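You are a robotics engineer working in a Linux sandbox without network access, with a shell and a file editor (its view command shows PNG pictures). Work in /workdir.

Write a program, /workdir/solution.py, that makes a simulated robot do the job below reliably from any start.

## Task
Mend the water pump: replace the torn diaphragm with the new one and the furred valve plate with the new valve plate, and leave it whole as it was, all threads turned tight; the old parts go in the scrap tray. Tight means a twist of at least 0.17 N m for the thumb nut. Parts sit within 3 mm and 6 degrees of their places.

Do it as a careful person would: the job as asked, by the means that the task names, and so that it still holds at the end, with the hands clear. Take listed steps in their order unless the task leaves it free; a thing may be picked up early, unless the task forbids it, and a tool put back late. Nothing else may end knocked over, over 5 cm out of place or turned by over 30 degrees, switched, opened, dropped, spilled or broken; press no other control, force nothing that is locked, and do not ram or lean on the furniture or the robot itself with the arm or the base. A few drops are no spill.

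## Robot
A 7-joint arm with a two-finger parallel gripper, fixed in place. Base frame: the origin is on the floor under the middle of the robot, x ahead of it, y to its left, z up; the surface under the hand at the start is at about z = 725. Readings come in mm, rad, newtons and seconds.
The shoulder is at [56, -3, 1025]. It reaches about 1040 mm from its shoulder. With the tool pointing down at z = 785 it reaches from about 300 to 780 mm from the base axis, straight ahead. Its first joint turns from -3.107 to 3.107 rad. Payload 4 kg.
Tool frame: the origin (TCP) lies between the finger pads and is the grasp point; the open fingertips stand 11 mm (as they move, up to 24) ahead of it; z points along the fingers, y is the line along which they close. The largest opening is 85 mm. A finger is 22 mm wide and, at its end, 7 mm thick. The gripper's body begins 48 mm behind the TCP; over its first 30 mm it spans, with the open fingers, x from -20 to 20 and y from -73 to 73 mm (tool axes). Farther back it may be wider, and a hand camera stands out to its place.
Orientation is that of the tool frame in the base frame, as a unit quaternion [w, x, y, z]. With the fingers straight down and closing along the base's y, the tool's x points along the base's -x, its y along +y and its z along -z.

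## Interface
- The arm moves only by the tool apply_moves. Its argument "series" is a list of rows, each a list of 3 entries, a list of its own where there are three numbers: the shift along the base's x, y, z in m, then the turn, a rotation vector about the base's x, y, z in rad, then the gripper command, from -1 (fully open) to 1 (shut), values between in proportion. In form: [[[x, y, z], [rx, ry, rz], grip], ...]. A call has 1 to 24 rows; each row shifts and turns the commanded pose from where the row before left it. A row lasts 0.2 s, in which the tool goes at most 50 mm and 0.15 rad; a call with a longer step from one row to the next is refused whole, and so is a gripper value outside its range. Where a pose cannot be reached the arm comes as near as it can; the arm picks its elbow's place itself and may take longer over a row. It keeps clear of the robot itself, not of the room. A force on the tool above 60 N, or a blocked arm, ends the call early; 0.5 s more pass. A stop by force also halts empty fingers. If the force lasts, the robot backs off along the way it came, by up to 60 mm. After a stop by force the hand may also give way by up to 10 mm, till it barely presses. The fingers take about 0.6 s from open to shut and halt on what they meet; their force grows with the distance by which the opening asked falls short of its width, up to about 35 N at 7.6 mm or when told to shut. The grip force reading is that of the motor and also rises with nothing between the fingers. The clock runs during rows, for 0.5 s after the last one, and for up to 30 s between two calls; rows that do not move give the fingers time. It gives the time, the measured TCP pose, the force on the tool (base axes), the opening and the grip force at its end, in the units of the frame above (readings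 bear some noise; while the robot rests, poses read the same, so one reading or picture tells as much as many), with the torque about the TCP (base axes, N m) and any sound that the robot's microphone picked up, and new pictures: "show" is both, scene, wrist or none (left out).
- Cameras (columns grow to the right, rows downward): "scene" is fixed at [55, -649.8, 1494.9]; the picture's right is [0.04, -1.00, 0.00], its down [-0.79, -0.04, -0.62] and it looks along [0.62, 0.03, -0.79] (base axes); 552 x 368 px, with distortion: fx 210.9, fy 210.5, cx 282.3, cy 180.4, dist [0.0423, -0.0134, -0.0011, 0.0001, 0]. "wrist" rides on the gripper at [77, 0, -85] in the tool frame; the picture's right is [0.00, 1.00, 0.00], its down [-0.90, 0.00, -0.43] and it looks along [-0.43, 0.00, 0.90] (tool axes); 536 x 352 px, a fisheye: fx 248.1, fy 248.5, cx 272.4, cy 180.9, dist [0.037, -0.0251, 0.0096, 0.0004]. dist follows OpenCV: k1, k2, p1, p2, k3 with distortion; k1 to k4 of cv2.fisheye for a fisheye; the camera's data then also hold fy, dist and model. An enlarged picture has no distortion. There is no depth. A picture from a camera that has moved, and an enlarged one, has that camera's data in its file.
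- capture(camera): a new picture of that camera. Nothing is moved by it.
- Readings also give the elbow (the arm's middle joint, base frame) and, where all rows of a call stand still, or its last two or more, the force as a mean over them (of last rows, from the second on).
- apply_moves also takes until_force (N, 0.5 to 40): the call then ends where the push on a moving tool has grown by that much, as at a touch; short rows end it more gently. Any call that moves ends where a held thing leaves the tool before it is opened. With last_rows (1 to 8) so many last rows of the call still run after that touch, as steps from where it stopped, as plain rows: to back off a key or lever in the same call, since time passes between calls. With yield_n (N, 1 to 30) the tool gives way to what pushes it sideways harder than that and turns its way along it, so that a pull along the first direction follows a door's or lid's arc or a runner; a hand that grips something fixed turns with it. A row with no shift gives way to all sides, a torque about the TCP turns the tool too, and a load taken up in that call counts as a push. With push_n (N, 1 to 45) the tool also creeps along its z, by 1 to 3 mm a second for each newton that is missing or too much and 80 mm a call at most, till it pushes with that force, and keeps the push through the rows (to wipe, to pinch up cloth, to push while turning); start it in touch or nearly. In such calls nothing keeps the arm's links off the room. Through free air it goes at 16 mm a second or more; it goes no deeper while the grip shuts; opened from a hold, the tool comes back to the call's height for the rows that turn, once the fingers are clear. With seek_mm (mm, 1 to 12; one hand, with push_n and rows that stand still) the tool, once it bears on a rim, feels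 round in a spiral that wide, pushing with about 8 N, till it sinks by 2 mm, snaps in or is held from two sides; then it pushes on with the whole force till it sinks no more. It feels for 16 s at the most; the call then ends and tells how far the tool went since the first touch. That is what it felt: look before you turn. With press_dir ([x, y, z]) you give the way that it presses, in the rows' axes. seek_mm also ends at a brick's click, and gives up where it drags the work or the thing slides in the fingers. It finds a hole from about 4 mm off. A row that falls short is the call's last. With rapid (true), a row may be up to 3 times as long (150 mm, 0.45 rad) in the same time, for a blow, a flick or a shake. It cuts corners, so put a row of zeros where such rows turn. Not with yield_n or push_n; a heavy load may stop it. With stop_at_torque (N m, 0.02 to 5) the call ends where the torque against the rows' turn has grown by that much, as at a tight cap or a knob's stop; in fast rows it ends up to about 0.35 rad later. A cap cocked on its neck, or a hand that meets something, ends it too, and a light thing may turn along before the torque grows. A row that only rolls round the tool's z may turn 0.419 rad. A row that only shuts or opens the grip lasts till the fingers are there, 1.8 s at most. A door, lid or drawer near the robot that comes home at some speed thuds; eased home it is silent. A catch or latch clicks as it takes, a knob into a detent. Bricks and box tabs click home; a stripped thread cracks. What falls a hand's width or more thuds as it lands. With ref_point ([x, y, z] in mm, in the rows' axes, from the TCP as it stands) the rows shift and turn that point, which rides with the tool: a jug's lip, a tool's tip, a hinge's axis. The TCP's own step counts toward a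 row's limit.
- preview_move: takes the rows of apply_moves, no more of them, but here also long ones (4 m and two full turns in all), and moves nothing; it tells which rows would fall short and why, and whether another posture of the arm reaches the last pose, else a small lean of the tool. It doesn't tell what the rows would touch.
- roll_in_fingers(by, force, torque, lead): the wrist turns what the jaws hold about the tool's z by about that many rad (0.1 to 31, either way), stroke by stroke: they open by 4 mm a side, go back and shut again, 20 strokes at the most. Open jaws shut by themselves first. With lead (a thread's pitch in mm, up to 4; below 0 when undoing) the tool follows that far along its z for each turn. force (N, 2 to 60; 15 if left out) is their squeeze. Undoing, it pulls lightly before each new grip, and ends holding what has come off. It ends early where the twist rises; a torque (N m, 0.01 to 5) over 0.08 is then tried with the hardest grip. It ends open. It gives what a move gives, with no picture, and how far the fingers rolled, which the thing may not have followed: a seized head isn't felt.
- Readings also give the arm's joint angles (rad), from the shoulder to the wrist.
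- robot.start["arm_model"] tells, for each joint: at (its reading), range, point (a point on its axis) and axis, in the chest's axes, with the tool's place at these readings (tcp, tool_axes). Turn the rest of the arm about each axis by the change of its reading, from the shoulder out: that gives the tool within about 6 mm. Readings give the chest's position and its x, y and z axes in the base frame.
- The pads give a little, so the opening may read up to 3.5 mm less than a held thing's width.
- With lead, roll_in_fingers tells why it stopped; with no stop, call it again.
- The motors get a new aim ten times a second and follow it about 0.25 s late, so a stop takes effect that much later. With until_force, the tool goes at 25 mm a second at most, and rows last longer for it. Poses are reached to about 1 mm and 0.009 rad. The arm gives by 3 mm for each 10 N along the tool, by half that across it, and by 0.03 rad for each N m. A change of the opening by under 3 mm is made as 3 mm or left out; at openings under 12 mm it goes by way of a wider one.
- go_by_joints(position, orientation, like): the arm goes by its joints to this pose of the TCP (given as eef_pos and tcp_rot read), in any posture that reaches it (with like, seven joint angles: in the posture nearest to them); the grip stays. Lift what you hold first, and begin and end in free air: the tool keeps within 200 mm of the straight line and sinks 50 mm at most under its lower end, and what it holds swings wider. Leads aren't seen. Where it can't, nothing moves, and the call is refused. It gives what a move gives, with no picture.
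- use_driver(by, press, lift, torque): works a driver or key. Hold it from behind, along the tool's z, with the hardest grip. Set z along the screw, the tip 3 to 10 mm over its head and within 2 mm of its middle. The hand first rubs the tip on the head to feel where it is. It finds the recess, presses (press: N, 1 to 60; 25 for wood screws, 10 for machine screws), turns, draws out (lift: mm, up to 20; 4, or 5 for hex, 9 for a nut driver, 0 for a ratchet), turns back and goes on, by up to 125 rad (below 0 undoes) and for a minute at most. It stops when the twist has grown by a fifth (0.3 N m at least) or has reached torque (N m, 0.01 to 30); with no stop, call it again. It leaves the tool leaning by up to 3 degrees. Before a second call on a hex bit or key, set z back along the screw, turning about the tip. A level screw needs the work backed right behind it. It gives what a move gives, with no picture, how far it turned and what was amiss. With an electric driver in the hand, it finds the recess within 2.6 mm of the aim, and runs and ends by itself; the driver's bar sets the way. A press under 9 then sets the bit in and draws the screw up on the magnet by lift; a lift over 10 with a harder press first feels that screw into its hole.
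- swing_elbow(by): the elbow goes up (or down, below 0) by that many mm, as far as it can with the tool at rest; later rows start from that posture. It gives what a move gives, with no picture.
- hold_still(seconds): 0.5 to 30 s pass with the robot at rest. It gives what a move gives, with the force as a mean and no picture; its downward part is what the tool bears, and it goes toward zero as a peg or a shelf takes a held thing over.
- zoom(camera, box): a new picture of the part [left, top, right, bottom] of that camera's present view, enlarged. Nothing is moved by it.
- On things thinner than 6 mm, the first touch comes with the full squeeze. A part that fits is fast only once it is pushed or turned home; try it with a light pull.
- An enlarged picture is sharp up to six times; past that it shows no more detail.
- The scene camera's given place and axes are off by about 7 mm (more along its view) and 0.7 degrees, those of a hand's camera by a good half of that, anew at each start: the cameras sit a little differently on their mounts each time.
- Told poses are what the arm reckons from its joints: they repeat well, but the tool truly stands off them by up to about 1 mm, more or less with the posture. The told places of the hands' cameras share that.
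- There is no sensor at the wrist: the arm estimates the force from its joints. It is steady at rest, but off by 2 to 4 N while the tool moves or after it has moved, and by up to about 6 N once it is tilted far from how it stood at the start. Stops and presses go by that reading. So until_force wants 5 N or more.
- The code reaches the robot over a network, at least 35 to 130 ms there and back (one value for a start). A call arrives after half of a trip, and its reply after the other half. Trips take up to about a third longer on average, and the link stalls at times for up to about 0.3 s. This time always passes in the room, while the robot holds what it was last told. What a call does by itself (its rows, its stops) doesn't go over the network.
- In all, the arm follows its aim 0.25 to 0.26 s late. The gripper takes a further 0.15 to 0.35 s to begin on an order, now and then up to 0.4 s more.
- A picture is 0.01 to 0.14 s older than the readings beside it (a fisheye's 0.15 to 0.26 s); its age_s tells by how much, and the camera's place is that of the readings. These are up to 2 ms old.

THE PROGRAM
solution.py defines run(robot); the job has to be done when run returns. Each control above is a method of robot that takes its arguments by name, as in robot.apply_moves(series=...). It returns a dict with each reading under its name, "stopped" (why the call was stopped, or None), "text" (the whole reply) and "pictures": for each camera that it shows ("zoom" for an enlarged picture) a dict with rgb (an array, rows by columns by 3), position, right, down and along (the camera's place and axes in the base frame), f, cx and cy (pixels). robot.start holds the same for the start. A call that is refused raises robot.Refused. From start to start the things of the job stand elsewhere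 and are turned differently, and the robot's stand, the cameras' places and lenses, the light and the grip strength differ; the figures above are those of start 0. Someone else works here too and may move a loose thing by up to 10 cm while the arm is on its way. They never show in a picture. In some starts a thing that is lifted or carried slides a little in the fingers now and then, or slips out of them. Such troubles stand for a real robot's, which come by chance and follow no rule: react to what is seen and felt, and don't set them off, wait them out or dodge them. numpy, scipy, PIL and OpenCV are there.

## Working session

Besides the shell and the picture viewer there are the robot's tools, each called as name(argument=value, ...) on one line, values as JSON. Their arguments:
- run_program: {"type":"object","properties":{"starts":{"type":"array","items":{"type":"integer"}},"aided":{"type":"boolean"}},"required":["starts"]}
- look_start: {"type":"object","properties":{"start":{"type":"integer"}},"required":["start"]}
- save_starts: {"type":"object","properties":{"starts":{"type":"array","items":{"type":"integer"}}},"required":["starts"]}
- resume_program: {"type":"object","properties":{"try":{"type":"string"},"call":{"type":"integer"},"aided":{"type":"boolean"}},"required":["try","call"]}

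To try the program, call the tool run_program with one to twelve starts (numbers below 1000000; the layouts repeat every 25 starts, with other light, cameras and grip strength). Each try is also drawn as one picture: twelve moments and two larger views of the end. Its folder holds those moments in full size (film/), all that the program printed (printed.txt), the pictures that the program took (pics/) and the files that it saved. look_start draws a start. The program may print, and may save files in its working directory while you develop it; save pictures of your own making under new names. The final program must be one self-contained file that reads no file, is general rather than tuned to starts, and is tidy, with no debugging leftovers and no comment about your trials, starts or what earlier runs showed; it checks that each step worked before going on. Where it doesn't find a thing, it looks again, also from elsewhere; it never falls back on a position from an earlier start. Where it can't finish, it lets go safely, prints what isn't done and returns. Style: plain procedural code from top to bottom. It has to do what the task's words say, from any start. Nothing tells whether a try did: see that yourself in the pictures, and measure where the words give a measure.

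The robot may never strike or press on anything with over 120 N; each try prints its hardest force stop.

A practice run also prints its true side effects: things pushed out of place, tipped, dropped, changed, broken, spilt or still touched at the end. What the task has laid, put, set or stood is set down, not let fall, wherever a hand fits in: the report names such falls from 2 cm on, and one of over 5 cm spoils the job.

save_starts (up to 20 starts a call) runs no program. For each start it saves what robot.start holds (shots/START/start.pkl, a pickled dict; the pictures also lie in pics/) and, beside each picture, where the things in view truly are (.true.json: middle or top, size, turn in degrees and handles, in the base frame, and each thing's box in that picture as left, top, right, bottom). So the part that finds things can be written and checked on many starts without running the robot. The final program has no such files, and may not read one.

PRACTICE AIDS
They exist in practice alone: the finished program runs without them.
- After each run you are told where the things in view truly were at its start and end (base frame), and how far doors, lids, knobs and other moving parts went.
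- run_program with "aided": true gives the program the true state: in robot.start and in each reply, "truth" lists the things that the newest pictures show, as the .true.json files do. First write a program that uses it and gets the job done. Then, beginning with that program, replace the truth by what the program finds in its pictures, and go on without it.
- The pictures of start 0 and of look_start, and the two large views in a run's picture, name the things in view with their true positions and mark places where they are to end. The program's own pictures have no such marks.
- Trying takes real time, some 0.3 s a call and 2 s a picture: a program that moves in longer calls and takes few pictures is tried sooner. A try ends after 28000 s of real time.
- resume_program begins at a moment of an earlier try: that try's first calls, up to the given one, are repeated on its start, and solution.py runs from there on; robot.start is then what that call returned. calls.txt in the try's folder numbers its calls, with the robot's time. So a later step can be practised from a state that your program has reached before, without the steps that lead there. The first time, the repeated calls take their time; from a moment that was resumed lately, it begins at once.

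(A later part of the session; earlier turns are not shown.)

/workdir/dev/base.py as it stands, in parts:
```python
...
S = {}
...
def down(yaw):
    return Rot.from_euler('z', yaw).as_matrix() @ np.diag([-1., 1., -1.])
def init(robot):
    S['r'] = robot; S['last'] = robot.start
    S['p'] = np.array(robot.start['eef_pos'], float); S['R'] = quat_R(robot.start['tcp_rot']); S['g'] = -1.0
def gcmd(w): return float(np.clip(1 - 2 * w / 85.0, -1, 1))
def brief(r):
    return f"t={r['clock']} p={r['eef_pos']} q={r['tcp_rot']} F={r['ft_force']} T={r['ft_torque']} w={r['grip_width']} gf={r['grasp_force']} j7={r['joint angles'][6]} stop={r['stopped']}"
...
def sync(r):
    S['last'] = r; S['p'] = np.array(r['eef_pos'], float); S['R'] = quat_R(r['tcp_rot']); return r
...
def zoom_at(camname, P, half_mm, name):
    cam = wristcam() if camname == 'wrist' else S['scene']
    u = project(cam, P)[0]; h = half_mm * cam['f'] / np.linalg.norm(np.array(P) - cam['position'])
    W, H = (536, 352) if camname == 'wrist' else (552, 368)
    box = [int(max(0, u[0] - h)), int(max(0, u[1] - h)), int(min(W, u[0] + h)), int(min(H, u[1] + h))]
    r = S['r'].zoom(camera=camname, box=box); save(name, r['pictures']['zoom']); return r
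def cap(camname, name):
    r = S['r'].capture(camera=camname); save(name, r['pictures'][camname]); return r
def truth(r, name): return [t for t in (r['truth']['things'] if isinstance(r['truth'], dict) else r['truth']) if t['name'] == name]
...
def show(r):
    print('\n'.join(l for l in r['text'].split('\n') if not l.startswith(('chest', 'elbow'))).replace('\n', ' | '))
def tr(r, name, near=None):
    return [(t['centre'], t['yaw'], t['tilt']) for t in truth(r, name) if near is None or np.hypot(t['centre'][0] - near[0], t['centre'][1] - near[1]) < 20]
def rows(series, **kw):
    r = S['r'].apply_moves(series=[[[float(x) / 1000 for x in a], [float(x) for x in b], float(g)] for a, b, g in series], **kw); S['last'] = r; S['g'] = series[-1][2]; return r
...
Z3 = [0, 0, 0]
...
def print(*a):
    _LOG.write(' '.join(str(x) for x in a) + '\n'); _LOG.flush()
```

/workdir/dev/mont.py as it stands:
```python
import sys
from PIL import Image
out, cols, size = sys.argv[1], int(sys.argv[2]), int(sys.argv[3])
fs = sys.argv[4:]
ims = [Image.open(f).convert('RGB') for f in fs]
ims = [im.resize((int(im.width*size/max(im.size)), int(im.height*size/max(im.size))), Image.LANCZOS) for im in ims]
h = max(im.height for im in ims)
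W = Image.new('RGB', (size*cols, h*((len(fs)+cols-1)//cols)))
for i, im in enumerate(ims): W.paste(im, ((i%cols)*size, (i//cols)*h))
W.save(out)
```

```bash
cd /workdir; cat >> dev/base.py <<'EOF'
def Rz(a): return Rot.from_euler('z', a).as_matrix()
def hand(h, lean=0.0):
    return down(h + np.pi) @ Rot.from_euler('y', lean).as_matrix()
def az(p): return np.arctan2(p[1], p[0] - 60)
def wrap(a): return (a + np.pi) % (2 * np.pi) - np.pi
def go(p=None, R=None, g=None, step=40, hold=0, **kw):
    p0, R0 = S['p'], S['R']
    p = p0 if p is None else np.array(p, float); R = R0 if R is None else R
    if g is not None: S['g'] = g
    ax = np.cross(R0[:, 2], R[:, 2]); s = np.linalg.norm(ax)
    sw = ax / s * np.arctan2(s, R0[:, 2] @ R[:, 2]) if s > 1e-9 else np.zeros(3)
    M = (Rot.from_rotvec(sw).as_matrix() @ R0).T @ R; roll = np.arctan2(M[1, 0], M[0, 0])
    j = S['last']['joint angles'][6] - roll - (az(p) - az(p0))
    roll += j - wrap(j)
    n = max(1, int(np.ceil(np.linalg.norm(p - p0) / step)), int(np.ceil(np.hypot(roll, np.linalg.norm(sw)) / 0.145)))
    Rs = [Rot.from_rotvec(sw * i / n).as_matrix() @ R0 @ Rz(roll * i / n) for i in range(n + 1)]
    ser = [((p - p0) / n, Rot.from_matrix(Rs[i + 1] @ Rs[i].T).as_rotvec(), S['g']) for i in range(n)] + [(Z3, Z3, S['g'])] * hold
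    for i in range(0, len(ser), 24):
        r = rows(ser[i:i + 24], **kw)
        if r['stopped']: break
    m = np.array(r['eef_pos'])
    if r['stopped'] and "row's line" in r['stopped']:
        d = (p - p0) / max(1e-9, np.linalg.norm(p - p0)); S['p'] = p0 + d * ((m - p0) @ d); S['R'] = R
    elif r['stopped'] or 'push_n' in kw or np.linalg.norm(m - p) > 4: sync(r); print('   !', r['stopped'], m - p)
    else: S['p'] = p; S['R'] = R
    return r
def fine(p, R=None, tol=0.35, n=5):
    r = go(p, R); p = np.array(p, float)
    for i in range(n):
        e = p - r['eef_pos']
        if np.hypot(e[0], e[1]) < tol and abs(e[2]) < 0.8: break
        r = go(S['p'] + 0.7 * e)
    print('   fine', i, np.round(p - r['eef_pos'], 1))
    S['p'] = p
    return r
def grip(w):
    return rows([(Z3, Z3, gcmd(w))])
def dz(d, **kw): return go(S['p'] + [0, 0, d], **kw)
def toz(z, **kw): return go([S['p'][0], S['p'][1], z], **kw)
def alltruth(r): return [(t['name'], t.get('centre'), t.get('yaw'), t.get('tilt'), t.get('foot_top_z')) for t in r['truth']]
def snap(P, half, name, cam='wrist'):
    r = zoom_at(cam, P, half, name); pickle.dump(r['truth'], open(name + '.tru', 'wb')); return r
def inhand(name, zt, half):
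    return snap(np.array(S['last']['eef_pos']) + S['R'][:, 2] * zt, half, name)
def lean_for(p):
    for l in np.radians(np.arange(0, 50, 1.0)):
        if np.hypot(np.hypot(p[0] - 60, p[1]) - 309.5 * np.sin(l), p[2] + 309.5 * np.cos(l) - 1024.7) < 718: return l
EOF
cat > dev/e5.py <<'EOF'
import json
def run(robot):
    init(robot); S['scene'] = robot.start['pictures']['scene']; t0 = time.time()
    U = np.array([1, -1, 0]) / 2**.5; V = np.array([1, 1, 0]) / 2**.5; UP = np.array([0, 0, 1.])
    P = np.array(truth(robot.start, 'pump head')[0]['centre']); P = U * round(P @ U / 5) * 5 + V * round(P @ V / 5) * 5
    news = [np.array(truth(robot.start, n)[0]['centre']) for n in ('new diaphragm', 'new valve plate')]
    tray = truth(robot.start, 'scrap')[0]
    spots = []
    for u, v in [(-20, 170), (-110, 170), (-20, 260), (-110, 260), (-125, 85), (-125, 0), (-125, -85), (-110, 340), (-20, 340), (-125, -170)]:
        q = P + u * U + v * V
        if all(np.linalg.norm((q - n)[:2]) > 85 for n in news) and np.hypot(q[0] - 60, q[1]) < 690: spots.append(q)
    H = np.radians(-45)
    go(P - 110 * U + UP * 1000, hand(H)); cap('wrist', 'survey0'); cap('scene', 'survey_s')
    for i, h in enumerate([0, 1.3, 2.6, -1.3, -2.6]):
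        R = hand(H + h); r = go(P + UP * 915 - R[:, 0] * 15 - 12 * U, R, hold=1); print(brief(r)); snap(P + UP * 860, 62, f'cal{i}')
    go(P + UP * 900, hand(H), g=gcmd(20)); r = toz(872, step=2, until_force=6); print('touch', brief(r)); zt = r['eef_pos'][2]
    toz(905)
    studs = [P + 30 * (a * U + b * V) for a, b in [(-1, -1), (1, 1), (1, -1), (-1, 1)]]
    zg = zt + 1.5
    for k, N in enumerate(studs):
        r = go(N + UP * 900, hand(az(N) - 2.5), g=gcmd(36))
        r = go(R=S['R'] @ Rz(r['joint angles'][6] + 2.85))
        r = fine(N + UP * zg); print('nut', k, brief(r))
        for i in range(10):
            r = rows([(Z3, Z3, 1)] + [(Z3, [0, 0, 0.405], 1)] * 14); print(i, brief(r), tr(r, 'thumb nut', N))
            if i >= 6:
                z0 = r['eef_pos'][2]
                r = rows([([0, 0, 1.5], Z3, 1)] * 2 + [(Z3, Z3, 1)]); print('   up', brief(r), tr(r, 'thumb nut', N))
                if r['eef_pos'][2] - z0 > 1.7: break
                r = rows([([0, 0, -3], Z3, 1)])
            r = rows([(Z3, Z3, gcmd(32))] + [(Z3, [0, 0, -0.405], gcmd(32))] * 14); print('   ', brief(r))
        S['R'] = Rz(0.405 * 14) @ S['R']; S['p'] = S['p'] + [0, 0, 3]
        toz(912, step=8)
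        Q = spots[k + 1]
        r = go(Q + UP * 912, hand(H)); r = inhand(f'nuth{k}', 12, 22); print('carried', brief(S['last']), tr(r, 'thumb nut', Q))
        toz(zg - 121 + 8); r = toz(zg - 121 - 6, step=1.5, until_force=5); print('set', brief(r), tr(r, 'thumb nut', Q))
        grip(40); toz(800); r = snap(Q + UP * 745, 28, f'nutt{k}'); print(tr(r, 'thumb nut', Q), time.time() - t0)
        toz(905)
    # head
    go(P + UP * 905 - 20 * U, hand(H), g=gcmd(48)); snap(P + UP * 850, 62, 'nonuts')
    go(P + UP * 895); fine(P + UP * (zt - 16)); r = grip(0); print('head', brief(r)); inhand('headh0', 18, 58)
    r = dz(55, step=4, until_force=15); print('lift', brief(r), tr(r, 'pump head'))
    inhand('headh1', 18, 58)
    Q = spots[0]
    go([Q[0], Q[1], S['p'][2]], step=25); toz(zt - 16 - 82 + 8); r = dz(-14, step=1.5, until_force=6); print('set', brief(r), tr(r, 'pump head'))
    grip(48); toz(825); go(S['p'] - 20 * U); snap(Q + UP * 765, 62, 'headt'); toz(905)
    T = np.array(tray['top']); a = np.radians(tray['yaw'] + 90); L = np.array([np.cos(a), np.sin(a), 0])
    if L @ (T - [60, 0, 0]) < 0: L = -L
    for k, (z, off) in enumerate([(817, 14), (807, -50)]):
        go(P + UP * 890 - 25 * U, hand(H), g=gcmd(72)); r = snap(P + UP * 835, 62, f'open{k}'); print(alltruth(r)); snap(P + UP * 820, 70, f'opens{k}', 'scene')
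        Q = T + L * off; lean = lean_for(Q + UP * 90); print('lean', lean)
        R = hand(H, lean); go(P + UP * 885, R)
        hgt = 1.5 + 11 * np.sin(lean); o = UP * hgt - R[:, 2] * 19.3 + R[:, 0] * (8 * np.sin(lean))
        fine(P + UP * z + o); r = grip(0); print('old', k, brief(r)); inhand(f'oldh{k}', 12, 40)
        r = dz(30, step=4, until_force=15); print('lift', brief(r)); toz(890)
        R2 = hand(az(Q), lean); o = R2 @ R.T @ o
        go((S['p'] + Q + o) * [.5, .5, 0] + UP * 885, R2, step=30)
        go(Q + o + UP * 60, R2, step=30); cap('wrist', f'tray{k}'); dz(-30); r = dz(-36, step=2, until_force=6); print('set', brief(r)); grip(66); r = dz(60); print(alltruth(r))
        r = snap(T, 100, f'trayz{k}')
        go((S['p'] + P) * [.5, .5, 0] + UP * 890)
    go(P + UP * 890 - 25 * U, hand(H), g=gcmd(72)); r = snap(P + UP * 830, 62, 'bare'); snap(P + UP * 820, 18, 'pin'); snap(studs[0] + UP * 845, 14, 'stud')
    for k, (nm, z, th) in enumerate([('new diaphragm', 807, 10), ('new valve plate', 817, 12)]):
        r = robot.capture(camera='wrist'); t = (truth(r, nm) or truth(robot.start, nm))[0]; Q = np.array(t['centre']); Q[2] = 725
        lean = lean_for(Q + UP * 90); R = hand(az(Q) if lean else H, lean); print('lean', lean)
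        o = UP * (1.5 + 11 * np.sin(lean)) - R[:, 2] * 19.3 + R[:, 0] * (8 * np.sin(lean))
        go(Q + o + UP * 150 - R[:, 0] * [30, 30, 0], R, g=gcmd(76)); go(Q + o + UP * 60 - R[:, 0] * [20, 20, 0]); r = snap(Q + UP * th, 42, f'newt{k}')
        t = (truth(r, nm) or [t])[0]; print(t); Q = np.array(t['centre']); Q[2] = 725
        go(Q + o + UP * 25); fine(Q + o); r = grip(0); print(nm, brief(r)); inhand(f'newh{k}', 12, 40)
        dz(20, step=10); go(Q + o + UP * 150 - R[:, 0] * [30, 30, 0], step=30)
        R2 = hand(H, lean); o = R2 @ R.T @ o
        go(P + o + UP * 865, R2, step=30); r = inhand(f'newi{k}', 12, 40); c = tr(r, nm); print(c)
        if c: o = o + (P - c[0][0]) * [1, 1, 0]
        fine(P + o + UP * 842)
        r = go(P + o + UP * (z - 4), step=1.5, until_force=7); print('ins', brief(r), tr(r, nm))
        if r['eef_pos'][2] > z + o[2] + 3:
            r = sync(rows([(Z3, Z3, 1)] * 3, push_n=10, seek_mm=3, press_dir=[0, 0, -1])); show(r); print(tr(r, nm))
        grip(70); r = toz(890); print(tr(r, nm))
        go(P + UP * 890 - 25 * U, hand(H)); snap(P + UP * 830, 62, f'in{k}')
    Q = spots[0]
    go(Q + UP * 900, hand(H), g=gcmd(48)); r = toz(820); print(tr(r, 'pump head')); fine(Q + UP * (zt - 16 - 82)); r = grip(0); print('head', brief(r)); inhand('headh2', 18, 58)
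    toz(zt - 16 + 55, step=25); go(P + UP * S['p'][2], step=25); fine(P + UP * (zt - 16 + 48)); r = inhand('headh3', 18, 58); print(tr(r, 'pump head'))
    r = toz(zt - 20, step=2.2, until_force=8); print('ins', brief(r), tr(r, 'pump head'))
    if r['eef_pos'][2] > zt - 14:
        r = sync(rows([(Z3, Z3, 1)] * 3, push_n=12, seek_mm=3)); show(r); print(tr(r, 'pump head'))
    grip(48); r = toz(905); print(alltruth(r), time.time() - t0)
    for k, N in enumerate(studs):
        Q = spots[k + 1]
        go(Q + UP * 905, hand(H), g=gcmd(40)); r = toz(790); print(tr(r, 'thumb nut', Q)); fine(Q + UP * (zg - 121)); r = grip(0); inhand(f'nutg{k}', 12, 22)
        toz(912, step=30); go(N + UP * 912, hand(az(N) - 2.5), step=30); r = go(R=S['R'] @ Rz(S['last']['joint angles'][6] - 2.85)); fine(N + UP * (zg + 9)); r = inhand(f'nuti{k}', 12, 22); print('over', brief(S['last']), tr(r, 'thumb nut', N))
        r = toz(zg - 4, step=1, until_force=6); print('ins', brief(r), tr(r, 'thumb nut', N))
        if r['eef_pos'][2] > zg + 2.5:
            r = sync(rows([(Z3, Z3, 1)] * 3, push_n=8, seek_mm=3)); show(r); print(tr(r, 'thumb nut', N))
        toz(zg - 0.5)
        for i in range(9 if k % 2 else 6):
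            r = rows([(Z3, Z3, 1)] + [(Z3, [0, 0, -0.405], 1)] * 14, stop_at_torque=0.25); print(i, brief(r), tr(r, 'thumb nut', N))
            if r['stopped']: show(r); break
            r = rows([(Z3, Z3, gcmd(32))] + [(Z3, [0, 0, 0.405], gcmd(32))] * 14); print('   ', brief(r))
        r = sync(robot.roll_in_fingers(by=12, force=20, lead=1.0, torque=0.3)); show(r); print(tr(r, 'thumb nut', N))
        S['g'] = gcmd(40); toz(905); print(time.time() - t0)
    go(P + UP * 905 - 20 * U, hand(H)); r = snap(P + UP * 850, 62, 'end'); print(alltruth(r))
EOF
cat dev/base.py dev/e5.py > solution.py; python3 -m py_compile solution.py
```

```text
(no output)
```

run_program(starts=[0,2,3,4,5], aided=true)

```text
start 0: the program ran to its end; ended at 1166 s after 400 calls; force stops 0; side effects: none; picture: runs/007_start0/film.png
truly, at the start (base frame, mm): new diaphragm middle [389.0, -599.0, 730.0], turned -156.0 degrees; new valve plate middle [450.0, -671.0, 731.0], turned -175.0 degrees; pump head middle [470.0, -499.0, 832.0], turned -135.0 degrees; thumb nut middle [470.0, -456.0, 852.0], turned -135.0 degrees; thumb nut middle [513.0, -499.0, 852.0], turned -135.0 degrees; thumb nut middle [428.0, -499.0, 852.0], turned -135.0 degrees; thumb nut middle [470.0, -541.0, 852.0], turned -135.0 degrees; scrap top [258.0, -711.0, 729.0], turned -135.0 degrees; pump motor middle [470.0, -499.0, 788.0], turned -135.0 degrees
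truly, at the end (base frame, mm): pump head middle [470.0, -499.0, 832.0], turned -135.0 degrees; thumb nut middle [470.0, -456.0, 854.0], turned 32.0 degrees; thumb nut middle [513.0, -498.0, 855.0], turned -85.0 degrees; thumb nut middle [428.0, -498.0, 852.0], turned -40.0 degrees; thumb nut middle [470.0, -541.0, 852.0], turned -118.0 degrees; torn diaphragm middle [223.0, -677.0, 734.0], turned -167.0 degrees; furred valve plate middle [268.0, -722.0, 735.0], turned -164.0 degrees; scrap top [258.0, -711.0, 729.0], turned -135.0 degrees; pump motor middle [470.0, -498.0, 788.0], turned -135.0 degrees; scrap tray middle [258.0, -711.0, 739.0], turned -135.0 degrees; leaflet middle [606.0, -813.0, 858.0], turned -139.0 degrees

start 2: the program ran to its end; ended at 1065 s after 378 calls; force stops 0; side effects: none; picture: runs/007_start2/film.png
truly, at the start (base frame, mm): new diaphragm middle [216.0, -585.0, 730.0], turned 72.0 degrees; new valve plate middle [177.0, -472.0, 731.0], turned -108.0 degrees; pump head middle [329.0, -499.0, 832.0], turned -135.0 degrees; thumb nut middle [329.0, -456.0, 852.0], turned -135.0 degrees; thumb nut middle [371.0, -499.0, 852.0], turned -135.0 degrees; thumb nut middle [286.0, -499.0, 852.0], turned -135.0 degrees; thumb nut middle [329.0, -541.0, 852.0], turned -135.0 degrees; scrap top [117.0, -711.0, 729.0], turned -135.0 degrees; scrap tray middle [117.0, -711.0, 739.0], turned -135.0 degrees; pump motor middle [329.0, -499.0, 788.0], turned -135.0 degrees
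truly, at the end (base frame, mm): new diaphragm middle [331.0, -498.0, 812.0], turned 70.0 degrees; new valve plate middle [331.0, -498.0, 823.0], turned -110.0 degrees; pump head middle [440.0, -358.0, 750.0], turned -138.0 degrees; thumb nut middle [377.0, -368.0, 736.0], turned 65.0 degrees; thumb nut middle [373.0, -499.0, 852.0], turned -40.0 degrees; thumb nut middle [289.0, -497.0, 855.0], turned -127.0 degrees; thumb nut middle [330.0, -540.0, 854.0], turned 36.0 degrees; torn diaphragm middle [82.0, -675.0, 734.0], turned -178.0 degrees; furred valve plate middle [127.0, -721.0, 735.0], turned -175.0 degrees; scrap top [116.0, -710.0, 729.0], turned -135.0 degrees; pump motor middle [331.0, -498.0, 788.0], turned -137.0 degrees; leaflet middle [381.0, -761.0, 858.0], turned -137.0 degrees; scrap tray middle [116.0, -710.0, 739.0], turned -135.0 degrees

start 3: the program ran to its end; ended at 1100 s after 389 calls; force stops 0; side effects: none; picture: runs/007_start3/film.png
truly, at the start (base frame, mm): new diaphragm middle [188.0, -549.0, 730.0], turned 49.0 degrees; new valve plate middle [560.0, -361.0, 731.0], turned 155.0 degrees; pump head middle [435.0, -463.0, 832.0], turned -135.0 degrees; thumb nut middle [435.0, -421.0, 852.0], turned -135.0 degrees; thumb nut middle [477.0, -463.0, 852.0], turned -135.0 degrees; thumb nut middle [392.0, -463.0, 852.0], turned -135.0 degrees; thumb nut middle [435.0, -506.0, 852.0], turned -135.0 degrees; scrap top [330.0, -673.0, 729.0], turned 97.0 degrees; red pipe middle [745.0, -77.0, 763.0], turned -135.0 degrees; brass inlet cap middle [721.0, 21.0, 732.0], turned -135.0 degrees; red pipe middle [783.0, -115.0, 763.0], turned -135.0 degrees
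truly, at the end (base frame, mm): pump head middle [435.0, -463.0, 832.0], turned -135.0 degrees; thumb nut middle [435.0, -420.0, 852.0], turned -54.0 degrees; thumb nut middle [477.0, -463.0, 852.0], turned -36.0 degrees; thumb nut middle [393.0, -463.0, 852.0], turned -8.0 degrees; thumb nut middle [435.0, -505.0, 853.0], turned -78.0 degrees; torn diaphragm middle [276.0, -680.0, 734.0], turned -169.0 degrees; furred valve plate middle [339.0, -673.0, 735.0], turned -157.0 degrees; scrap top [324.0, -674.0, 729.0], turned 98.0 degrees; pump motor middle [435.0, -463.0, 788.0], turned -135.0 degrees; scrap tray middle [324.0, -674.0, 739.0], turned 98.0 degrees; leaflet middle [564.0, -757.0, 858.0], turned -135.0 degrees

start 4: the program ran to its end; ended at 1286 s after 452 calls; force stops 0; side effects: none; picture: runs/007_start4/film.png
truly, at the start (base frame, mm): new diaphragm middle [158.0, -595.0, 730.0], turned -156.0 degrees; new valve plate middle [249.0, -692.0, 731.0], turned 113.0 degrees; pump head middle [258.0, -499.0, 832.0], turned -135.0 degrees; thumb nut middle [258.0, -456.0, 852.0], turned -135.0 degrees; thumb nut middle [301.0, -499.0, 852.0], turned -135.0 degrees; thumb nut middle [216.0, -499.0, 852.0], turned -135.0 degrees; thumb nut middle [258.0, -541.0, 852.0], turned -135.0 degrees; scrap top [46.0, -711.0, 729.0], turned -135.0 degrees; red pipe middle [568.0, -112.0, 763.0], turned -135.0 degrees; red pipe middle [606.0, -151.0, 763.0], turned -135.0 degrees; pressure gauge middle [650.0, -194.0, 753.0], turned -135.0 degrees; blue pipe middle [614.0, -66.0, 763.0], turned -135.0 degrees; blue pipe middle [653.0, -104.0, 763.0], turned -135.0 degrees; parts board middle [629.0, -127.0, 735.0], turned -135.0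 degrees; end stop middle [692.0, -144.0, 750.0], turned -135.0 degrees; brass inlet cap middle [544.0, -14.0, 732.0], turned -135.0 degrees
truly, at the end (base frame, mm): pump head middle [258.0, -498.0, 832.0], turned -137.0 degrees; thumb nut middle [259.0, -455.0, 852.0], turned -137.0 degrees; thumb nut middle [299.0, -499.0, 858.0], turned 47.0 degrees; thumb nut middle [215.0, -496.0, 852.0], turned -138.0 degrees; thumb nut middle [161.0, -730.0, 736.0], turned -123.0 degrees; torn diaphragm middle [9.0, -675.0, 734.0], turned 176.0 degrees; furred valve plate middle [55.0, -721.0, 735.0], turned 180.0 degrees; scrap top [44.0, -709.0, 729.0], turned -135.0 degrees; pump motor middle [257.0, -497.0, 788.0], turned -137.0 degrees; scrap tray middle [44.0, -709.0, 739.0], turned -135.0 degrees; leaflet middle [409.0, -814.0, 858.0], turned -132.0 degrees

start 5: the program ran to its end; ended at 1177 s after 408 calls; force stops 0; side effects: none; picture: runs/007_start5/film.png
truly, at the start (base frame, mm): new diaphragm middle [274.0, -629.0, 730.0], turned 30.0 degrees; new valve plate middle [429.0, -728.0, 731.0], turned -124.0 degrees; pump head middle [400.0, -569.0, 832.0], turned -135.0 degrees; thumb nut middle [400.0, -527.0, 852.0], turned -135.0 degrees; thumb nut middle [442.0, -569.0, 852.0], turned -135.0 degrees; thumb nut middle [357.0, -569.0, 852.0], turned -135.0 degrees; thumb nut middle [400.0, -612.0, 852.0], turned -135.0 degrees; scrap top [187.0, -781.0, 729.0], turned -135.0 degrees
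truly, at the end (base frame, mm): new diaphragm middle [231.0, -562.0, 730.0], turned 35.0 degrees; pump head middle [399.0, -569.0, 832.0], turned -135.0 degrees; thumb nut middle [400.0, -526.0, 852.0], turned -26.0 degrees; thumb nut middle [442.0, -569.0, 852.0], turned -26.0 degrees; thumb nut middle [357.0, -569.0, 852.0], turned -34.0 degrees; thumb nut middle [399.0, -611.0, 852.0], turned -79.0 degrees; torn diaphragm middle [151.0, -746.0, 734.0], turned -173.0 degrees; furred valve plate middle [197.0, -793.0, 735.0], turned -170.0 degrees; scrap top [187.0, -782.0, 729.0], turned -135.0 degrees; pump motor middle [400.0, -569.0, 788.0], turned -135.0 degrees; scrap tray middle [187.0, -782.0, 739.0], turned -135.0 degrees; leaflet middle [560.0, -858.0, 858.0], turned -130.0 degrees
```

```bash
cd /workdir; wc runs/007*/log.txt
```

```text
   204   4814  34273 runs/007_start0/log.txt
   204   4871  34344 runs/007_start2/log.txt
   206   4887  34819 runs/007_start3/log.txt
   254   5599  40072 runs/007_start4/log.txt
   225   4941  35591 runs/007_start5/log.txt
  1093  25112 179099 total
```

```bash
cd /workdir; cat > dev/cl.sh <<'EOF'
sed -E 's/ q=\[[^]]*\]//; s/ gf=[0-9.]+//; s/ stop=None//; s/\.0([],)])/\1/g; s/; the commanded pose[^[|]*//; s/the force on the tool changed by as much as was asked/FORCE/; s/stopped in //; s/joint angles: \[[^]]*\] \|//; s/tcp_rot: \[[^]]*\] \|//; s/joints allow[^|]*\|//; s/mean force: \[[^]]*\] \|//; s/, /,/g'
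EOF
cat runs/007_start0/log.txt | bash dev/cl.sh | grep -v '^    t=' | awk 'NR<16 || NR>52' | grep -v '^[1-4] t=' | cut -c1-330
```

```text
t=6.1 p=[451.5,-480.2,915.5] F=[0.2,-0.9,0.1] T=[-0.01,0.02,0.1] w=85.2 j7=-0.072
t=9.0 p=[448.7,-498.5,915.9] F=[-0.7,-1.6,0] T=[0.16,-0.14,0.14] w=85.2 j7=1.148
t=11.9 p=[465.9,-505.9,915.5] F=[-0.9,-0.2,1.3] T=[-0.08,-0.13,0.11] w=85.2 j7=2.393
t=19.1 p=[469.5,-478.8,915.4] F=[-0.1,0.2,2.2] T=[-0.12,-0.03,0.05] w=85.2 j7=-1.293
t=22.1 p=[476.6,-496,915.2] F=[-0.4,0.5,0.8] T=[-0.23,-0.01,0.06] w=85.2 j7=-2.475
touch t=30.2 p=[470.5,-501.5,880.8] F=[-1.6,-2.1,0.8] T=[0.32,-0.16,0.24] w=20.5 j7=-0.072 stop=row 14: FORCE
   fine 4 [-0.2 -0.1 -0.2]
nut 0 t=41.0 p=[428,-498.4,882.5] F=[0.1,-1.6,0.9] T=[0.08,0.15,-0.03] w=36.3 j7=-2.81
0 t=47.5 p=[428,-498.3,883.5] F=[-2.1,0.4,4.5] T=[-0.09,-0.35,0.12] w=23.9 j7=2.285 [([428,-499,853],180,0)]
5 t=109.5 p=[428.1,-498,882.7] F=[-1.2,-1.4,0.6] T=[0.23,-0.15,0.05] w=24.5 j7=2.297 [([428,-498,858],5,0)]
6 t=121.9 p=[428.1,-498.1,882.7] F=[-1.4,0.2,2.6] T=[0.04,-0.16,0.13] w=23.9 j7=2.297 [([428,-499,858],-31,0)]
5 t=459.6 p=[470.3,-455.4,883] F=[1.2,1.8,2.7] T=[0.12,0.06,-0.05] w=24.5 j7=2.363 [([470,-456,858],15,0)]
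6 t=472.6 p=[469.9,-455.6,882.7] F=[-0.2,3.6,3.5] T=[-0.09,-0.01,0.13] w=23.9 j7=2.339 [([470,-456,858],-20,0)]
   up t=473.8 p=[469.9,-455.6,883.1] F=[1,1.9,0.4] T=[0.08,-0.01,0.13] w=23.9 j7=2.344 [([470,-456,859],-19,0)]
7 t=487.1 p=[470.1,-455.9,882.5] F=[-0.7,2.3,2.7] T=[-0.31,-0.1,-0.1] w=24.5 j7=2.365 [([470,-456,859],-55,0)]
   up t=488.3 p=[470.1,-455.6,885.2] F=[-2.4,0.3,1.3] T=[-0.18,-0.32,-0.14] w=24.5 j7=2.363 [([470,-456,861],-55,0)]
carried t=494.4 p=[441.9,-350.5,911.5] F=[-1,-1.9,0.8] T=[0.13,-0.13,-0.06] w=24.5 j7=-0.293 [([442,-350,888],146,0)]
set t=498.7 p=[442,-350.1,761.6] F=[-2,0.4,1.3] T=[-0.18,-0.15,0.07] w=24.5 j7=-0.384 stop=row 9: FORCE[([442,-350,738],146,0)]
[([442,-350,737],146,0)] 977.3639001846313
   fine 4 [ 0.7  0.3 -0.3]
head t=513.4 p=[469.8,-498.6,865.4] F=[-1.5,-0.1,3.9] T=[-0.03,-0.06,0.01] w=34.1 j7=-0.084
lift t=517.1 p=[469.4,-498.4,919.4] F=[-2.7,-1.7,-0.7] T=[0.07,-0.35,-0.1] w=34.1 j7=-0.061 [([469,-499,886],-135,0)]
set t=523.5 p=[577,-364.8,783.4] F=[-2.5,-0.5,0] T=[-0.04,-0.3,0.07] w=34.1 j7=-0.389 stop=row 10: FORCE[([577,-365,750],-135,0)]
[('new diaphragm',[389,-599,730],-156,0,[725,735]),('new valve plate',[450,-671,731],-175,0,[725,737]),('pump head',[576,-365,750],-135,0,[725,775]),('thumb nut',[442,-350,737],146,0,[725,750]),('thumb nut',[639,-301,737],-178,0,[725,750]),('thumb nut',[512,-300,737],-180,0,[725,750]),('thumb nut',[576,-236,737],111,0,[725,750])
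lean 0.13962634015954636
   fine 4 [ 0.7  0.2 -0. ]
old 0 t=540.8 p=[468.8,-497.2,839.4] F=[-0.7,0.7,4] T=[0.09,-0.1,-0.06] w=58.0 j7=-0.15
lift t=543.4 p=[468.6,-497.5,869.6] F=[0.9,-0.8,0] T=[0.01,0.12,-0.07] w=58.0 j7=-0.136
set t=553.1 p=[267.2,-719.4,752] F=[-2.3,-0.1,2.5] T=[-0.14,-0.27,0.11] w=58.0 j7=-0.112 stop=row 18: FORCE
[('new diaphragm',[389,-599,730],-156,0,[725,735]),('new valve plate',[450,-671,731],-175,0,[725,737]),('pump head',[576,-365,750],-135,0,[725,775]),('thumb nut',[442,-350,737],146,0,[725,750]),('thumb nut',[639,-301,737],-178,0,[725,750]),('thumb nut',[512,-300,737],-180,0,[725,750]),('thumb nut',[576,-236,737],111,0,[725,750])
[('new diaphragm',[389,-599,730],-156,0,[725,735]),('new valve plate',[450,-671,731],-175,0,[725,737]),('pump head',[576,-365,750],-135,0,[725,775]),('thumb nut',[442,-350,737],146,0,[725,750]),('thumb nut',[639,-301,737],-178,0,[725,750]),('thumb nut',[512,-300,737],-180,0,[725,750]),('thumb nut',[576,-236,737],111,0,[725,750])
lean 0.0
   fine 1 [ 0.1 -0.  -0.7]
old 1 t=564.1 p=[470.4,-498.4,829] F=[-2,-0.3,3.4] T=[-0.05,-0.33,0.02] w=55.5 j7=-0.119
lift t=566.6 p=[470,-498.5,859.1] F=[-1.5,-0.1,1.4] T=[-0.12,-0.23,0.02] w=55.5 j7=-0.105
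   ! None [ 0.55533906 -1.75533906  3.7       ]
set t=576.8 p=[223.4,-676.4,750.9] F=[-1.1,-1.6,1.8] T=[0.2,-0.1,-0.06] w=55.5 j7=-0.115 stop=row 18: FORCE
[('new diaphragm',[389,-599,730],-156,0,[725,735]),('new valve plate',[450,-671,731],-175,0,[725,737]),('pump head',[576,-365,750],-135,0,[725,775]),('thumb nut',[442,-350,737],146,0,[725,750]),('thumb nut',[639,-301,737],-178,0,[725,750]),('thumb nut',[512,-300,737],-180,0,[725,750]),('thumb nut',[576,-236,737],111,0,[725,750])
lean 0.0
{'name': 'new diaphragm','centre': [389,-599,730],'size': [58,58,10],'yaw': -156,'tilt': 0,'foot_top_z': [725,735]}
   fine 4 [ 0.8 -0.1  0.6]
new diaphragm t=594.7 p=[389,-598.9,745.9] F=[-0.5,-2.5,2.8] T=[0.2,-0.02,-0.04] w=54.9 j7=0.119
[([470,-498,869],-156,0)]
   fine 4 [-0.3 -0.6 -0.4]
   ! None [0.14798102 0.72056147 4.        ]
ins t=611.2 p=[470.6,-498.3,827.8] F=[-1.1,0.8,7.5] T=[0.02,0.06,0.05] w=54.9 j7=-0.087 [([471,-499,812],-156,0)]
   ! None [-0.8 -0.2 -4.1]
[([470,-498,812],-156,0)]
lean 0.20943951023931956
{'name': 'new valve plate','centre': [450,-671,731],'size': [58,58,12],'yaw': -175,'tilt': 0,'foot_top_z': [725,737]}
   fine 4 [-0.2  0.4 -0.1]
new valve plate t=626.9 p=[449,-669.4,748.5] F=[-2.1,0,1.8] T=[-0.1,-0.29,0.04] w=57.7 j7=-0.087
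[([470,-498,871],-160,0)]
   fine 4 [ 0.3  0.6 -0.6]
ins t=642.4 p=[468.9,-497.1,840.1] F=[-1.1,0,2.8] T=[0.09,-0.11,0.12] w=57.7 j7=-0.143 stop=row 20: FORCE[([470,-499,823],-160,0)]
[([470,-499,823],-160,0)]
[([576,-365,750],-135,0)]
   fine 4 [0.2 0.4 0.1]
head t=655.8 p=[576.1,-363.5,782.6] F=[-0.8,-1.1,-0.9] T=[-0.08,0.1,0.04] w=34.1 j7=-0.36
   fine 4 [0.4 0.1 0.2]
[([470,-499,880],-135,0)]
ins t=671.1 p=[469.8,-498,864.7] F=[-1.3,0.9,1.2] T=[-0.25,-0.1,0.09] w=34.1 j7=-0.063 stop=row 24: FORCE[([471,-499,832],-135,0)]
[('new diaphragm',[470,-499,812],-156,0,[807,817]),('new valve plate',[470,-499,823],-160,0,[817,829]),('pump head',[471,-499,832],-135,0,[807,857]),('thumb nut',[442,-350,737],146,0,[725,750]),('thumb nut',[639,-301,737],-178,0,[725,750]),('thumb nut',[512,-300,737],-180,0,[725,750]),('thumb nut',[576,-236,737],111,0,[725,750])
[([512,-300,737],-180,0)]
   fine 0 [-0.2  0.1  0.4]
   fine 2 [-0.3  0.1  0. ]
over t=696.4 p=[428.1,-498.6,891.3] F=[-2,-0.8,0.7] T=[0.08,-0.04,-0.04] w=23.9 j7=2.354 [([428,-499,868],-32,0)]
ins t=700.2 p=[427.8,-497.8,881.9] F=[-0.8,1.2,2.5] T=[0.21,0.3,0.03] w=23.9 j7=2.351 stop=row 13: FORCE[([428,-498,858],-32,0)]
0 t=707.0 p=[427.7,-498,881] F=[-2.1,3.1,-1.2] T=[-0.09,-0.04,0.03] w=23.9 j7=-2.447 [([428,-498,858],3,0)]
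5 t=778.0 p=[428.3,-498.4,881.1] F=[0.1,-0.8,0.9] T=[-0.05,-0.15,-0.01] w=24.5 j7=-2.435 [([428,-498,853],-179,0)]
clock: 802.5 | eef_pos: [427.8,-498.3,881.8] |  ft_force: [0,-1,1.4] |  ft_torque: [0.21,0.06,-0.03] | grip_width: 37.5 | grasp_force: 0.1 |  fingers rolled: 3.438 | strokes: 3 | stopped: the twist at the wrist rose to the torque asked for
[([428,-498,852],-40,0)]
1451.9425299167633
[([639,-301,737],-178,0)]
   fine 1 [ 0.   0.2 -0.4]
   fine 4 [-0.  -0.2 -0.2]
over t=830.3 p=[512.7,-498.3,891.5] F=[-0.8,-2.3,1.6] T=[0.24,-0.02,0.09] w=23.9 j7=2.597 [([513,-499,867],-20,0)]
ins t=834.1 p=[512.6,-497.6,883] F=[0.3,-0.8,2.7] T=[-0.06,0.16,0.04] w=23.9 j7=2.592 stop=row 13: FORCE[([513,-498,858],-20,0)]
0 t=841.8 p=[512.5,-497.9,881.8] F=[0.4,-1.1,1] T=[0.23,0.3,-0.06] w=23.9 j7=-2.513 [([513,-498,858],15,0)]
clock: 851.9 | eef_pos: [513,-498.2,880.9] |  ft_force: [1,-1.6,1.2] | ft_torque: [0.21,0.17,0.09] | grip_width: 24.5 | grasp_force: 34.7 |   row 8: the torque grew by the amount asked
clock: 903.4 | eef_pos: [512.7,-499.2,879.5] |  ft_force: [-1.6,-0.7,1.7] |  ft_torque: [0.13,-0.18,0.06] | grip_width: 37.2 | grasp_force: 0.0 |  fingers rolled: 12.008 | strokes: 5
[([513,-498,855],-85,0)]
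1650.8925714492798
[([576,-236,737],111,0)]
   fine 4 [-0.2 -0.5  0.3]
   fine 0 [ 0.1 -0.2 -0.2]
over t=932.0 p=[470.1,-540.7,891.5] F=[-0.4,-0.2,2.1] T=[0.09,0.11,0.03] w=24.8 j7=2.613 [([470,-542,866],-103,0)]
ins t=935.8 p=[470,-539.5,882.7] F=[-1.6,0.2,2.7] T=[0.46,-0.03,0.05] w=24.8 j7=2.611 stop=row 13: FORCE[([470,-541,858],-103,0)]
0 t=943.7 p=[469.9,-539.7,881.7] F=[-4.1,-0.3,-0.5] T=[0.31,-0.14,-0.05] w=24.8 j7=-2.674 [([470,-541,858],-67,0)]
5 t=1018.4 p=[470.3,-540.7,881.4] F=[-1.3,-1.4,1.3] T=[0.19,0.01,0.02] w=24.8 j7=-2.679 [([470,-541,853],109,0)]
clock: 1043.5 | eef_pos: [470.2,-540.7,880.6] |  ft_force: [-2,-2.2,2.2] |  ft_torque: [0.17,-0.11,0] | grip_width: 37.5 | grasp_force: 0.1 |  fingers rolled: 3.875 | strokes: 3 | stopped: the twist at the wrist rose to the torque asked for
[([470,-541,852],-118,0)]
1928.0741724967957
[([442,-350,737],146,0)]
   fine 1 [-0.2  0.3 -0.5]
   fine 1 [0.1 0.2 0.6]
over t=1069.2 p=[470.1,-456.3,890.7] F=[0.4,-2.7,1.5] T=[0.39,0.15,-0.05] w=24.5 j7=2.335 [([470,-457,867],-59,0)]
ins t=1072.4 p=[470,-455.5,882.5] F=[-0.7,2.3,3.1] T=[-0.01,0,-0.02] w=24.5 j7=2.332 stop=row 11: FORCE[([470,-456,858],-59,0)]
0 t=1079.8 p=[470.2,-455.8,881.4] F=[-0.9,2.1,0.6] T=[0.04,0.14,0.01] w=24.5 j7=-2.372 [([470,-456,858],-23,0)]
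clock: 1114.0 | eef_pos: [470.2,-456.2,880.6] |  ft_force: [-1.9,-1.4,1.7] | ft_torque: [0.1,-0.09,-0.04] | grip_width: 24.8 | grasp_force: 35.1 |   row 4: the torque grew by the amount asked
clock: 1162.8 | eef_pos: [470.1,-456.2,879.4] |  ft_force: [0.5,-1.2,1.6] |  ft_torque: [0.22,0.26,-0.06] | grip_width: 38.1 | grasp_force: 0.2 |  fingers rolled: 12.008 | strokes: 5
[([470,-456,854],32,0)]
2171.0513982772827
[('new diaphragm',[471,-499,812],-156,0,[807,817]),('new valve plate',[470,-499,823],-160,0,[817,829]),('pump head',[470,-499,832],-135,0,[807,857]),('thumb nut',[470,-456,854],32,0,[841,866]),('thumb nut',[513,-498,855],-85,0,[843,868]),('thumb nut',[428,-498,852],-40,0,[840,865]),('thumb nut',[470,-541,852],-118,0,[840,865]),(
```

```bash
cd /workdir; for s in 2 3 4 5; do echo "== $s"; cat runs/007_start$s/log.txt | bash dev/cl.sh | grep -E "^(ins|lift|head|new|old|carried|clock|\{)|left the tool|w=0.0|sound" | sed -E 's/ F=\[[^]]*\]//; s/ T=\[[^]]*\]//; s/ j7=[-0-9.]+//; s/ft_force[^|]*\|//; s/ft_torque[^|]*\|//; s/grasp_force[^|]*\|//' | grep -v "^carried.*w=2[345]" | grep -vE "^[0-9] .*w=0.0 *\[" | cut -c1-190; done
```

```text
== 2
head t=431.3 p=[328.6,-498.4,865.6] w=34.1
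lift t=434.9 p=[328,-498.8,920.1] w=34.1 [([328,-498,887],-135,0)]
old 0 t=452.8 p=[328.4,-498.2,837.7] w=58.0
lift t=455.2 p=[327.8,-498,868.4] w=58.0
old 1 t=476.2 p=[328.7,-498.3,827.9] w=55.1
lift t=478.6 p=[328.9,-498,858.4] w=55.1
{'name': 'new diaphragm','centre': [216,-585,730],'size': [58,58,10],'yaw': 72,'tilt': 0,'foot_top_z': [725,735]}
new diaphragm t=506.8 p=[216.1,-584.7,746.1] w=55.1
ins t=521.1 p=[328.6,-499,827.9] w=55.1 stop=row 2: FORCE[([329,-498,812],72,0)]
{'name': 'new valve plate','centre': [177,-472,731],'size': [58,58,12],'yaw': -108,'tilt': 0,'foot_top_z': [725,737]}
new valve plate t=531.7 p=[177.1,-472.1,746.1] w=58.0
ins t=543.0 p=[327.9,-497.8,838] w=58.0 stop=row 20: FORCE[([328,-498,823],-108,0)]
head t=552.1 p=[434.8,-364.1,783.1] w=34.1
   ! row 5: the held thing left the tool[ -0.37067043  -0.54000769 -44.7       ]
ins t=565.7 p=[328.9,-499,860.2] w=0.0 [([436,-360,750],-137,0)]
ins t=596.4 p=[286.1,-498.9,882.3] w=23.9 stop=row 13: FORCE[([286,-497,858],-12,0)]
clock: 617.1 | eef_pos: [285.8,-497.1,881.3] |    grip_width: 24.4 |    row 9: the torque grew by the amount asked
clock: 665.3 | eef_pos: [285.8,-497.9,878.9] |     grip_width: 37.2 |   fingers rolled: 12.008 | strokes: 5
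ins t=698.2 p=[371.3,-499,886] w=24.7 stop=row 10: FORCE[([372,-498,862],-38,1)]
clock: 715.6 | eef_pos: [372.9,-500.5,881.9] |     grip_width: 24.7 |    the tool went since the first touch: [1.9,-1.8,-0.6]
clock: 794.1 | eef_pos: [370.4,-500.3,876.3] |    grip_width: 24.4 |    row 12: the torque grew by the amount asked
clock: 805.4 | eef_pos: [369.9,-500.6,876.4] |     grip_width: 35.9 |   fingers rolled: 0.0 | strokes: 2 | stopped: the twist at the wrist rose to the torque asked for
ins t=832.9 p=[329.1,-540.4,882.7] w=24.7 stop=row 13: FORCE[([330,-540,858],-40,0)]
clock: 873.6 | eef_pos: [328.7,-541,882.1] |    grip_width: 24.4 |    row 4: the torque grew by the amount asked
clock: 921.8 | eef_pos: [328.7,-541,881.1] |     grip_width: 37.2 |   fingers rolled: 12.008 | strokes: 5
   ! row 5: the held thing left the tool[ -0.820382     1.11785669 -36.8       ]
over t=948.2 p=[328.9,-456.2,891.2] w=0.0 []
ins t=951.7 p=[328.8,-456,879.1] w=0.0 []
clock: 1060.1 | eef_pos: [328.8,-456.6,882.2] |     grip_width: 0.0 |   fingers rolled: 0.0 | strokes: 0 | stopped: the jaws are shut,and hold nothing
== 3
head t=445.3 p=[435.4,-463.4,865.7] w=34.1
lift t=448.9 p=[434.9,-463.2,920.2] w=34.1 [([435,-463,887],-135,0)]
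old 0 t=470.2 p=[434.1,-462.9,838.7] w=58.0
lift t=472.7 p=[434.3,-462.9,868.4] w=58.0
old 1 t=495.7 p=[434.9,-463.2,828.6] w=55.5
lift t=498.3 p=[434.9,-463.5,858.7] w=55.5
{'name': 'new diaphragm','centre': [188,-549,730],'size': [58,58,10],'yaw': 49,'tilt': 0,'foot_top_z': [725,735]}
new diaphragm t=521.2 p=[187.8,-549.4,746.6] w=55.2
ins t=536.4 p=[435.1,-462.9,828.7] w=55.2 [([435,-463,812],49,0)]
{'name': 'new valve plate','centre': [560,-361,731],'size': [58,58,12],'yaw': 155,'tilt': 0,'foot_top_z': [725,737]}
new valve plate t=548.5 p=[559.8,-361,745.9] w=56.7
ins t=562.7 p=[434.7,-462.4,837.7] w=56.7 [([435,-463,823],154,0)]
head t=575.1 p=[477,-265.1,782] w=34.1
ins t=590.0 p=[435,-463,864] w=34.1 [([435,-463,832],-135,0)]
ins t=621.6 p=[392.5,-463.9,882.3] w=23.9 stop=row 12: FORCE[([392,-463,858],3,0)]
clock: 717.8 | eef_pos: [392,-462.6,881.3] |     grip_width: 37.2 |   fingers rolled: 3.438 | strokes: 3 | stopped: the twist at the wrist rose to the torque asked for
ins t=747.4 p=[477.7,-463.5,882.6] w=23.9 stop=row 13: FORCE[([477,-463,858],-23,0)]
clock: 832.3 | eef_pos: [477.2,-463.6,882.1] |    grip_width: 23.9 |    row 12: the torque grew by the amount asked
clock: 844.4 | eef_pos: [477.1,-463.4,880.9] |     grip_width: 37.2 |   fingers rolled: 0.035 | strokes: 2 | stopped: the twist at the wrist rose to the torque asked for
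ins t=871.6 p=[434.8,-507.6,882.1] w=23.9 stop=row 13: FORCE[([435,-506,858],-44,0)]
clock: 919.5 | eef_pos: [434.9,-505.1,881] |    grip_width: 24.8 |    row 9: the torque grew by the amount asked
clock: 967.8 | eef_pos: [434.5,-505.2,880] |     grip_width: 38.1 |   fingers rolled: 12.008 | strokes: 5
ins t=1001.9 p=[435,-421,883.4] w=23.9 stop=row 12: FORCE[([435,-420,858],-40,0)]
clock: 1084.4 | eef_pos: [435.2,-419.5,881.5] |    grip_width: 23.9 |    row 12: the torque grew by the amount asked
clock: 1095.6 | eef_pos: [435.1,-419.7,881.6] |     grip_width: 37.2 |   fingers rolled: 0.035 | strokes: 2 | stopped: the twist at the wrist rose to the torque asked for
== 4
carried t=173.5 p=[299.4,-300.2,908.8] w=31.6 []
carried t=328.3 p=[427.2,-300.3,909.9] w=31.6 []
carried t=482.8 p=[362.7,-237.8,909.1] w=32.1 []
carried t=635.5 p=[230,-347.9,909.1] w=31.6 []
head t=650.5 p=[258.3,-498.8,864.4] w=34.0
lift t=654.1 p=[258.3,-498.6,919.2] w=34.0 [([257,-498,887],-135,0)]
old 0 t=675.5 p=[257.9,-498.3,838] w=58.0
lift t=678.0 p=[257.9,-498.5,868.4] w=58.0
old 1 t=703.0 p=[258.5,-498.4,828.4] w=55.6
lift t=705.5 p=[258.3,-498.6,858.7] w=55.6
{'name': 'new diaphragm','centre': [158,-595,730],'size': [58,58,10],'yaw': -156,'tilt': 0,'foot_top_z': [725,735]}
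new diaphragm t=732.8 p=[158.4,-595.6,746.2] w=54.7
ins t=746.3 p=[258.6,-498.6,828.4] w=54.7 stop=row 2: FORCE[([258,-499,812],-156,0)]
{'name': 'new valve plate','centre': [249,-692,731],'size': [58,58,12],'yaw': 113,'tilt': 0,'foot_top_z': [725,737]}
new valve plate t=757.9 p=[248.8,-692,745.1] w=57.3
ins t=770.8 p=[257.9,-497,836.9] w=57.3 stop=row 20: FORCE[([258,-498,823],143,0)]
head t=780.3 p=[364.2,-364.3,781.9] w=34.0
ins t=792.1 p=[258.6,-498.9,864.5] w=34.0 stop=row 24: FORCE[([258,-499,833],-135,0)]
over t=819.6 p=[216.2,-497.6,894] w=0.0 [([215,-499,858],-122,0)]
ins t=821.3 p=[216.1,-497.6,894.1] w=0.0 stop=row 4: FORCE[([215,-499,858],-121,0)]
clock: 838.1 | eef_pos: [216.2,-497.8,894.1] |     grip_width: 0.0 |    the tool went since the first touch: [0.1,-0.2,0]
clock: 949.5 | eef_pos: [216.4,-496.6,878.7] |     grip_width: 57.5 |   fingers rolled: 3.281 | strokes: 5 | stopped: the twist at the wrist rose to the torque asked for
over t=979.6 p=[300.5,-498.3,895.2] w=0.0 [([301,-499,858],-122,0)]
ins t=981.5 p=[300.6,-499.7,895.4] w=0.0 stop=row 5: FORCE[([301,-499,858],-122,0)]
clock: 998.5 | eef_pos: [300.1,-504.4,895.6] |     grip_width: 0.0 |    the tool went since the first touch: [-1,-4.4,-0.1]
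0 t=1007.2 p=[297.3,-504.4,893.7] w=0.0 stop=row 12: the torque grew by the amount asked[([301,-499,858],48,0)]
clock: 1007.2 | eef_pos: [297.3,-504.4,893.7] |    grip_width: 0.0 |    row 12: the torque grew by the amount asked
clock: 1009.3 | eef_pos: [297.6,-503.5,894.4] |     grip_width: 0.0 |   fingers rolled: 0.0 | strokes: 0 | stopped: the jaws are shut,and hold nothing
over t=1040.2 p=[258.2,-540.9,890.4] w=0.0 []
ins t=1043.6 p=[257.9,-541.2,877.3] w=0.0 []
clock: 1120.1 | eef_pos: [258.1,-541,880.9] |     grip_width: 0.0 |   fingers rolled: 0.0 | strokes: 0 | stopped: the jaws are shut,and hold nothing
over t=1150.0 p=[257.3,-456,895.5] w=0.0 [([260,-456,858],-122,0)]
ins t=1151.7 p=[258,-456.9,895.7] w=0.0 stop=row 4: FORCE[([260,-456,858],-122,0)]
clock: 1168.5 | eef_pos: [257.6,-457.4,895.6] |     grip_width: 0.0 |    the tool went since the first touch: [-0.2,-0.6,-0.1]
clock: 1233.1 | eef_pos: [258.5,-454.7,877] |    grip_width: 23.9 |    row 5: the torque grew by the amount asked
clock: 1280.0 | eef_pos: [259.1,-454.2,879.1] |     grip_width: 56.4 |   fingers rolled: 7.889 | strokes: 6 | stopped: the twist at the wrist rose to the torque asked for
== 5
head t=488.0 p=[399.6,-569,865.5] w=34.1
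lift t=491.6 p=[398.9,-568.9,919.8] w=34.1 [([399,-569,887],-135,0)]
old 0 t=508.0 p=[397.5,-566.9,840.5] w=58.1
lift t=510.4 p=[397.8,-566.4,871.5] w=58.1
old 1 t=535.3 p=[398.1,-567.9,829.9] w=55.7
lift t=537.7 p=[398.2,-568,859.4] w=55.7
{'name': 'new diaphragm','centre': [274,-629,730],'size': [58,58,10],'yaw': 30,'tilt': 0,'foot_top_z': [725,735]}
new diaphragm t=561.5 p=[275,-630.1,748.7] w=0.0
ins t=579.9 p=[515.7,-568.8,827.8] w=0.0 [([231,-562,730],35,0)]
{'name': 'new valve plate','centre': [429,-728,731],'size': [58,58,12],'yaw': -124,'tilt': 0,'foot_top_z': [725,737]}
new valve plate t=597.6 p=[427,-724.5,750.2] w=58.1
ins t=607.8 p=[396.6,-566.9,838.3] w=58.1 [([399,-570,819],-106,0)]
head t=618.1 p=[505.6,-435.1,783.4] w=34.1
ins t=633.5 p=[399.8,-569.5,865.7] w=34.1 stop=row 24: FORCE[([400,-569,832],-135,0)]
ins t=670.5 p=[357.1,-569.9,881.7] w=24.9 stop=row 13: FORCE[([357,-569,858],-23,0)]
clock: 773.9 | eef_pos: [356.8,-568.3,880.7] |     grip_width: 37.6 |   fingers rolled: 3.875 | strokes: 3 | stopped: the twist at the wrist rose to the torque asked for
ins t=802.7 p=[442.1,-569.5,881.9] w=24.9 stop=row 13: FORCE[([442,-569,858],-17,0)]
clock: 893.9 | eef_pos: [441.9,-569.6,881.1] |    grip_width: 24.9 |    row 11: the torque grew by the amount asked
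clock: 906.9 | eef_pos: [442.1,-569.4,881] |     grip_width: 37.6 |   fingers rolled: 0.297 | strokes: 2 | stopped: the twist at the wrist rose to the torque asked for
ins t=936.9 p=[399.7,-611.4,882.2] w=24.9 [([400,-612,858],-60,0)]
clock: 1043.2 | eef_pos: [399.6,-611.2,879] |     grip_width: 37.6 |   fingers rolled: 4.311 | strokes: 3 | stopped: the twist at the wrist rose to the torque asked for
ins t=1076.7 p=[399.6,-525.5,882.1] w=24.9 stop=row 12: FORCE[([400,-527,858],-9,0)]
clock: 1161.4 | eef_pos: [400.9,-525.9,881.4] |    grip_width: 24.4 |    row 12: the torque grew by the amount asked
clock: 1172.6 | eef_pos: [400.7,-526.3,881.6] |     grip_width: 37.6 |   fingers rolled: 0.017 | strokes: 2 | stopped: the twist at the wrist rose to the torque asked for
```

```bash
cd /workdir/runs/007_start0; python3 /workdir/dev/mont.py /workdir/pics/m1.png 5 330 nuth0.png nutt0.png nonuts.png headh1.png headt.png open0.png open1.png oldh1.png bare.png pin.png stud.png newi0.png nuti0.png headh3.png trayz1.png
```

```text
(no output)
```

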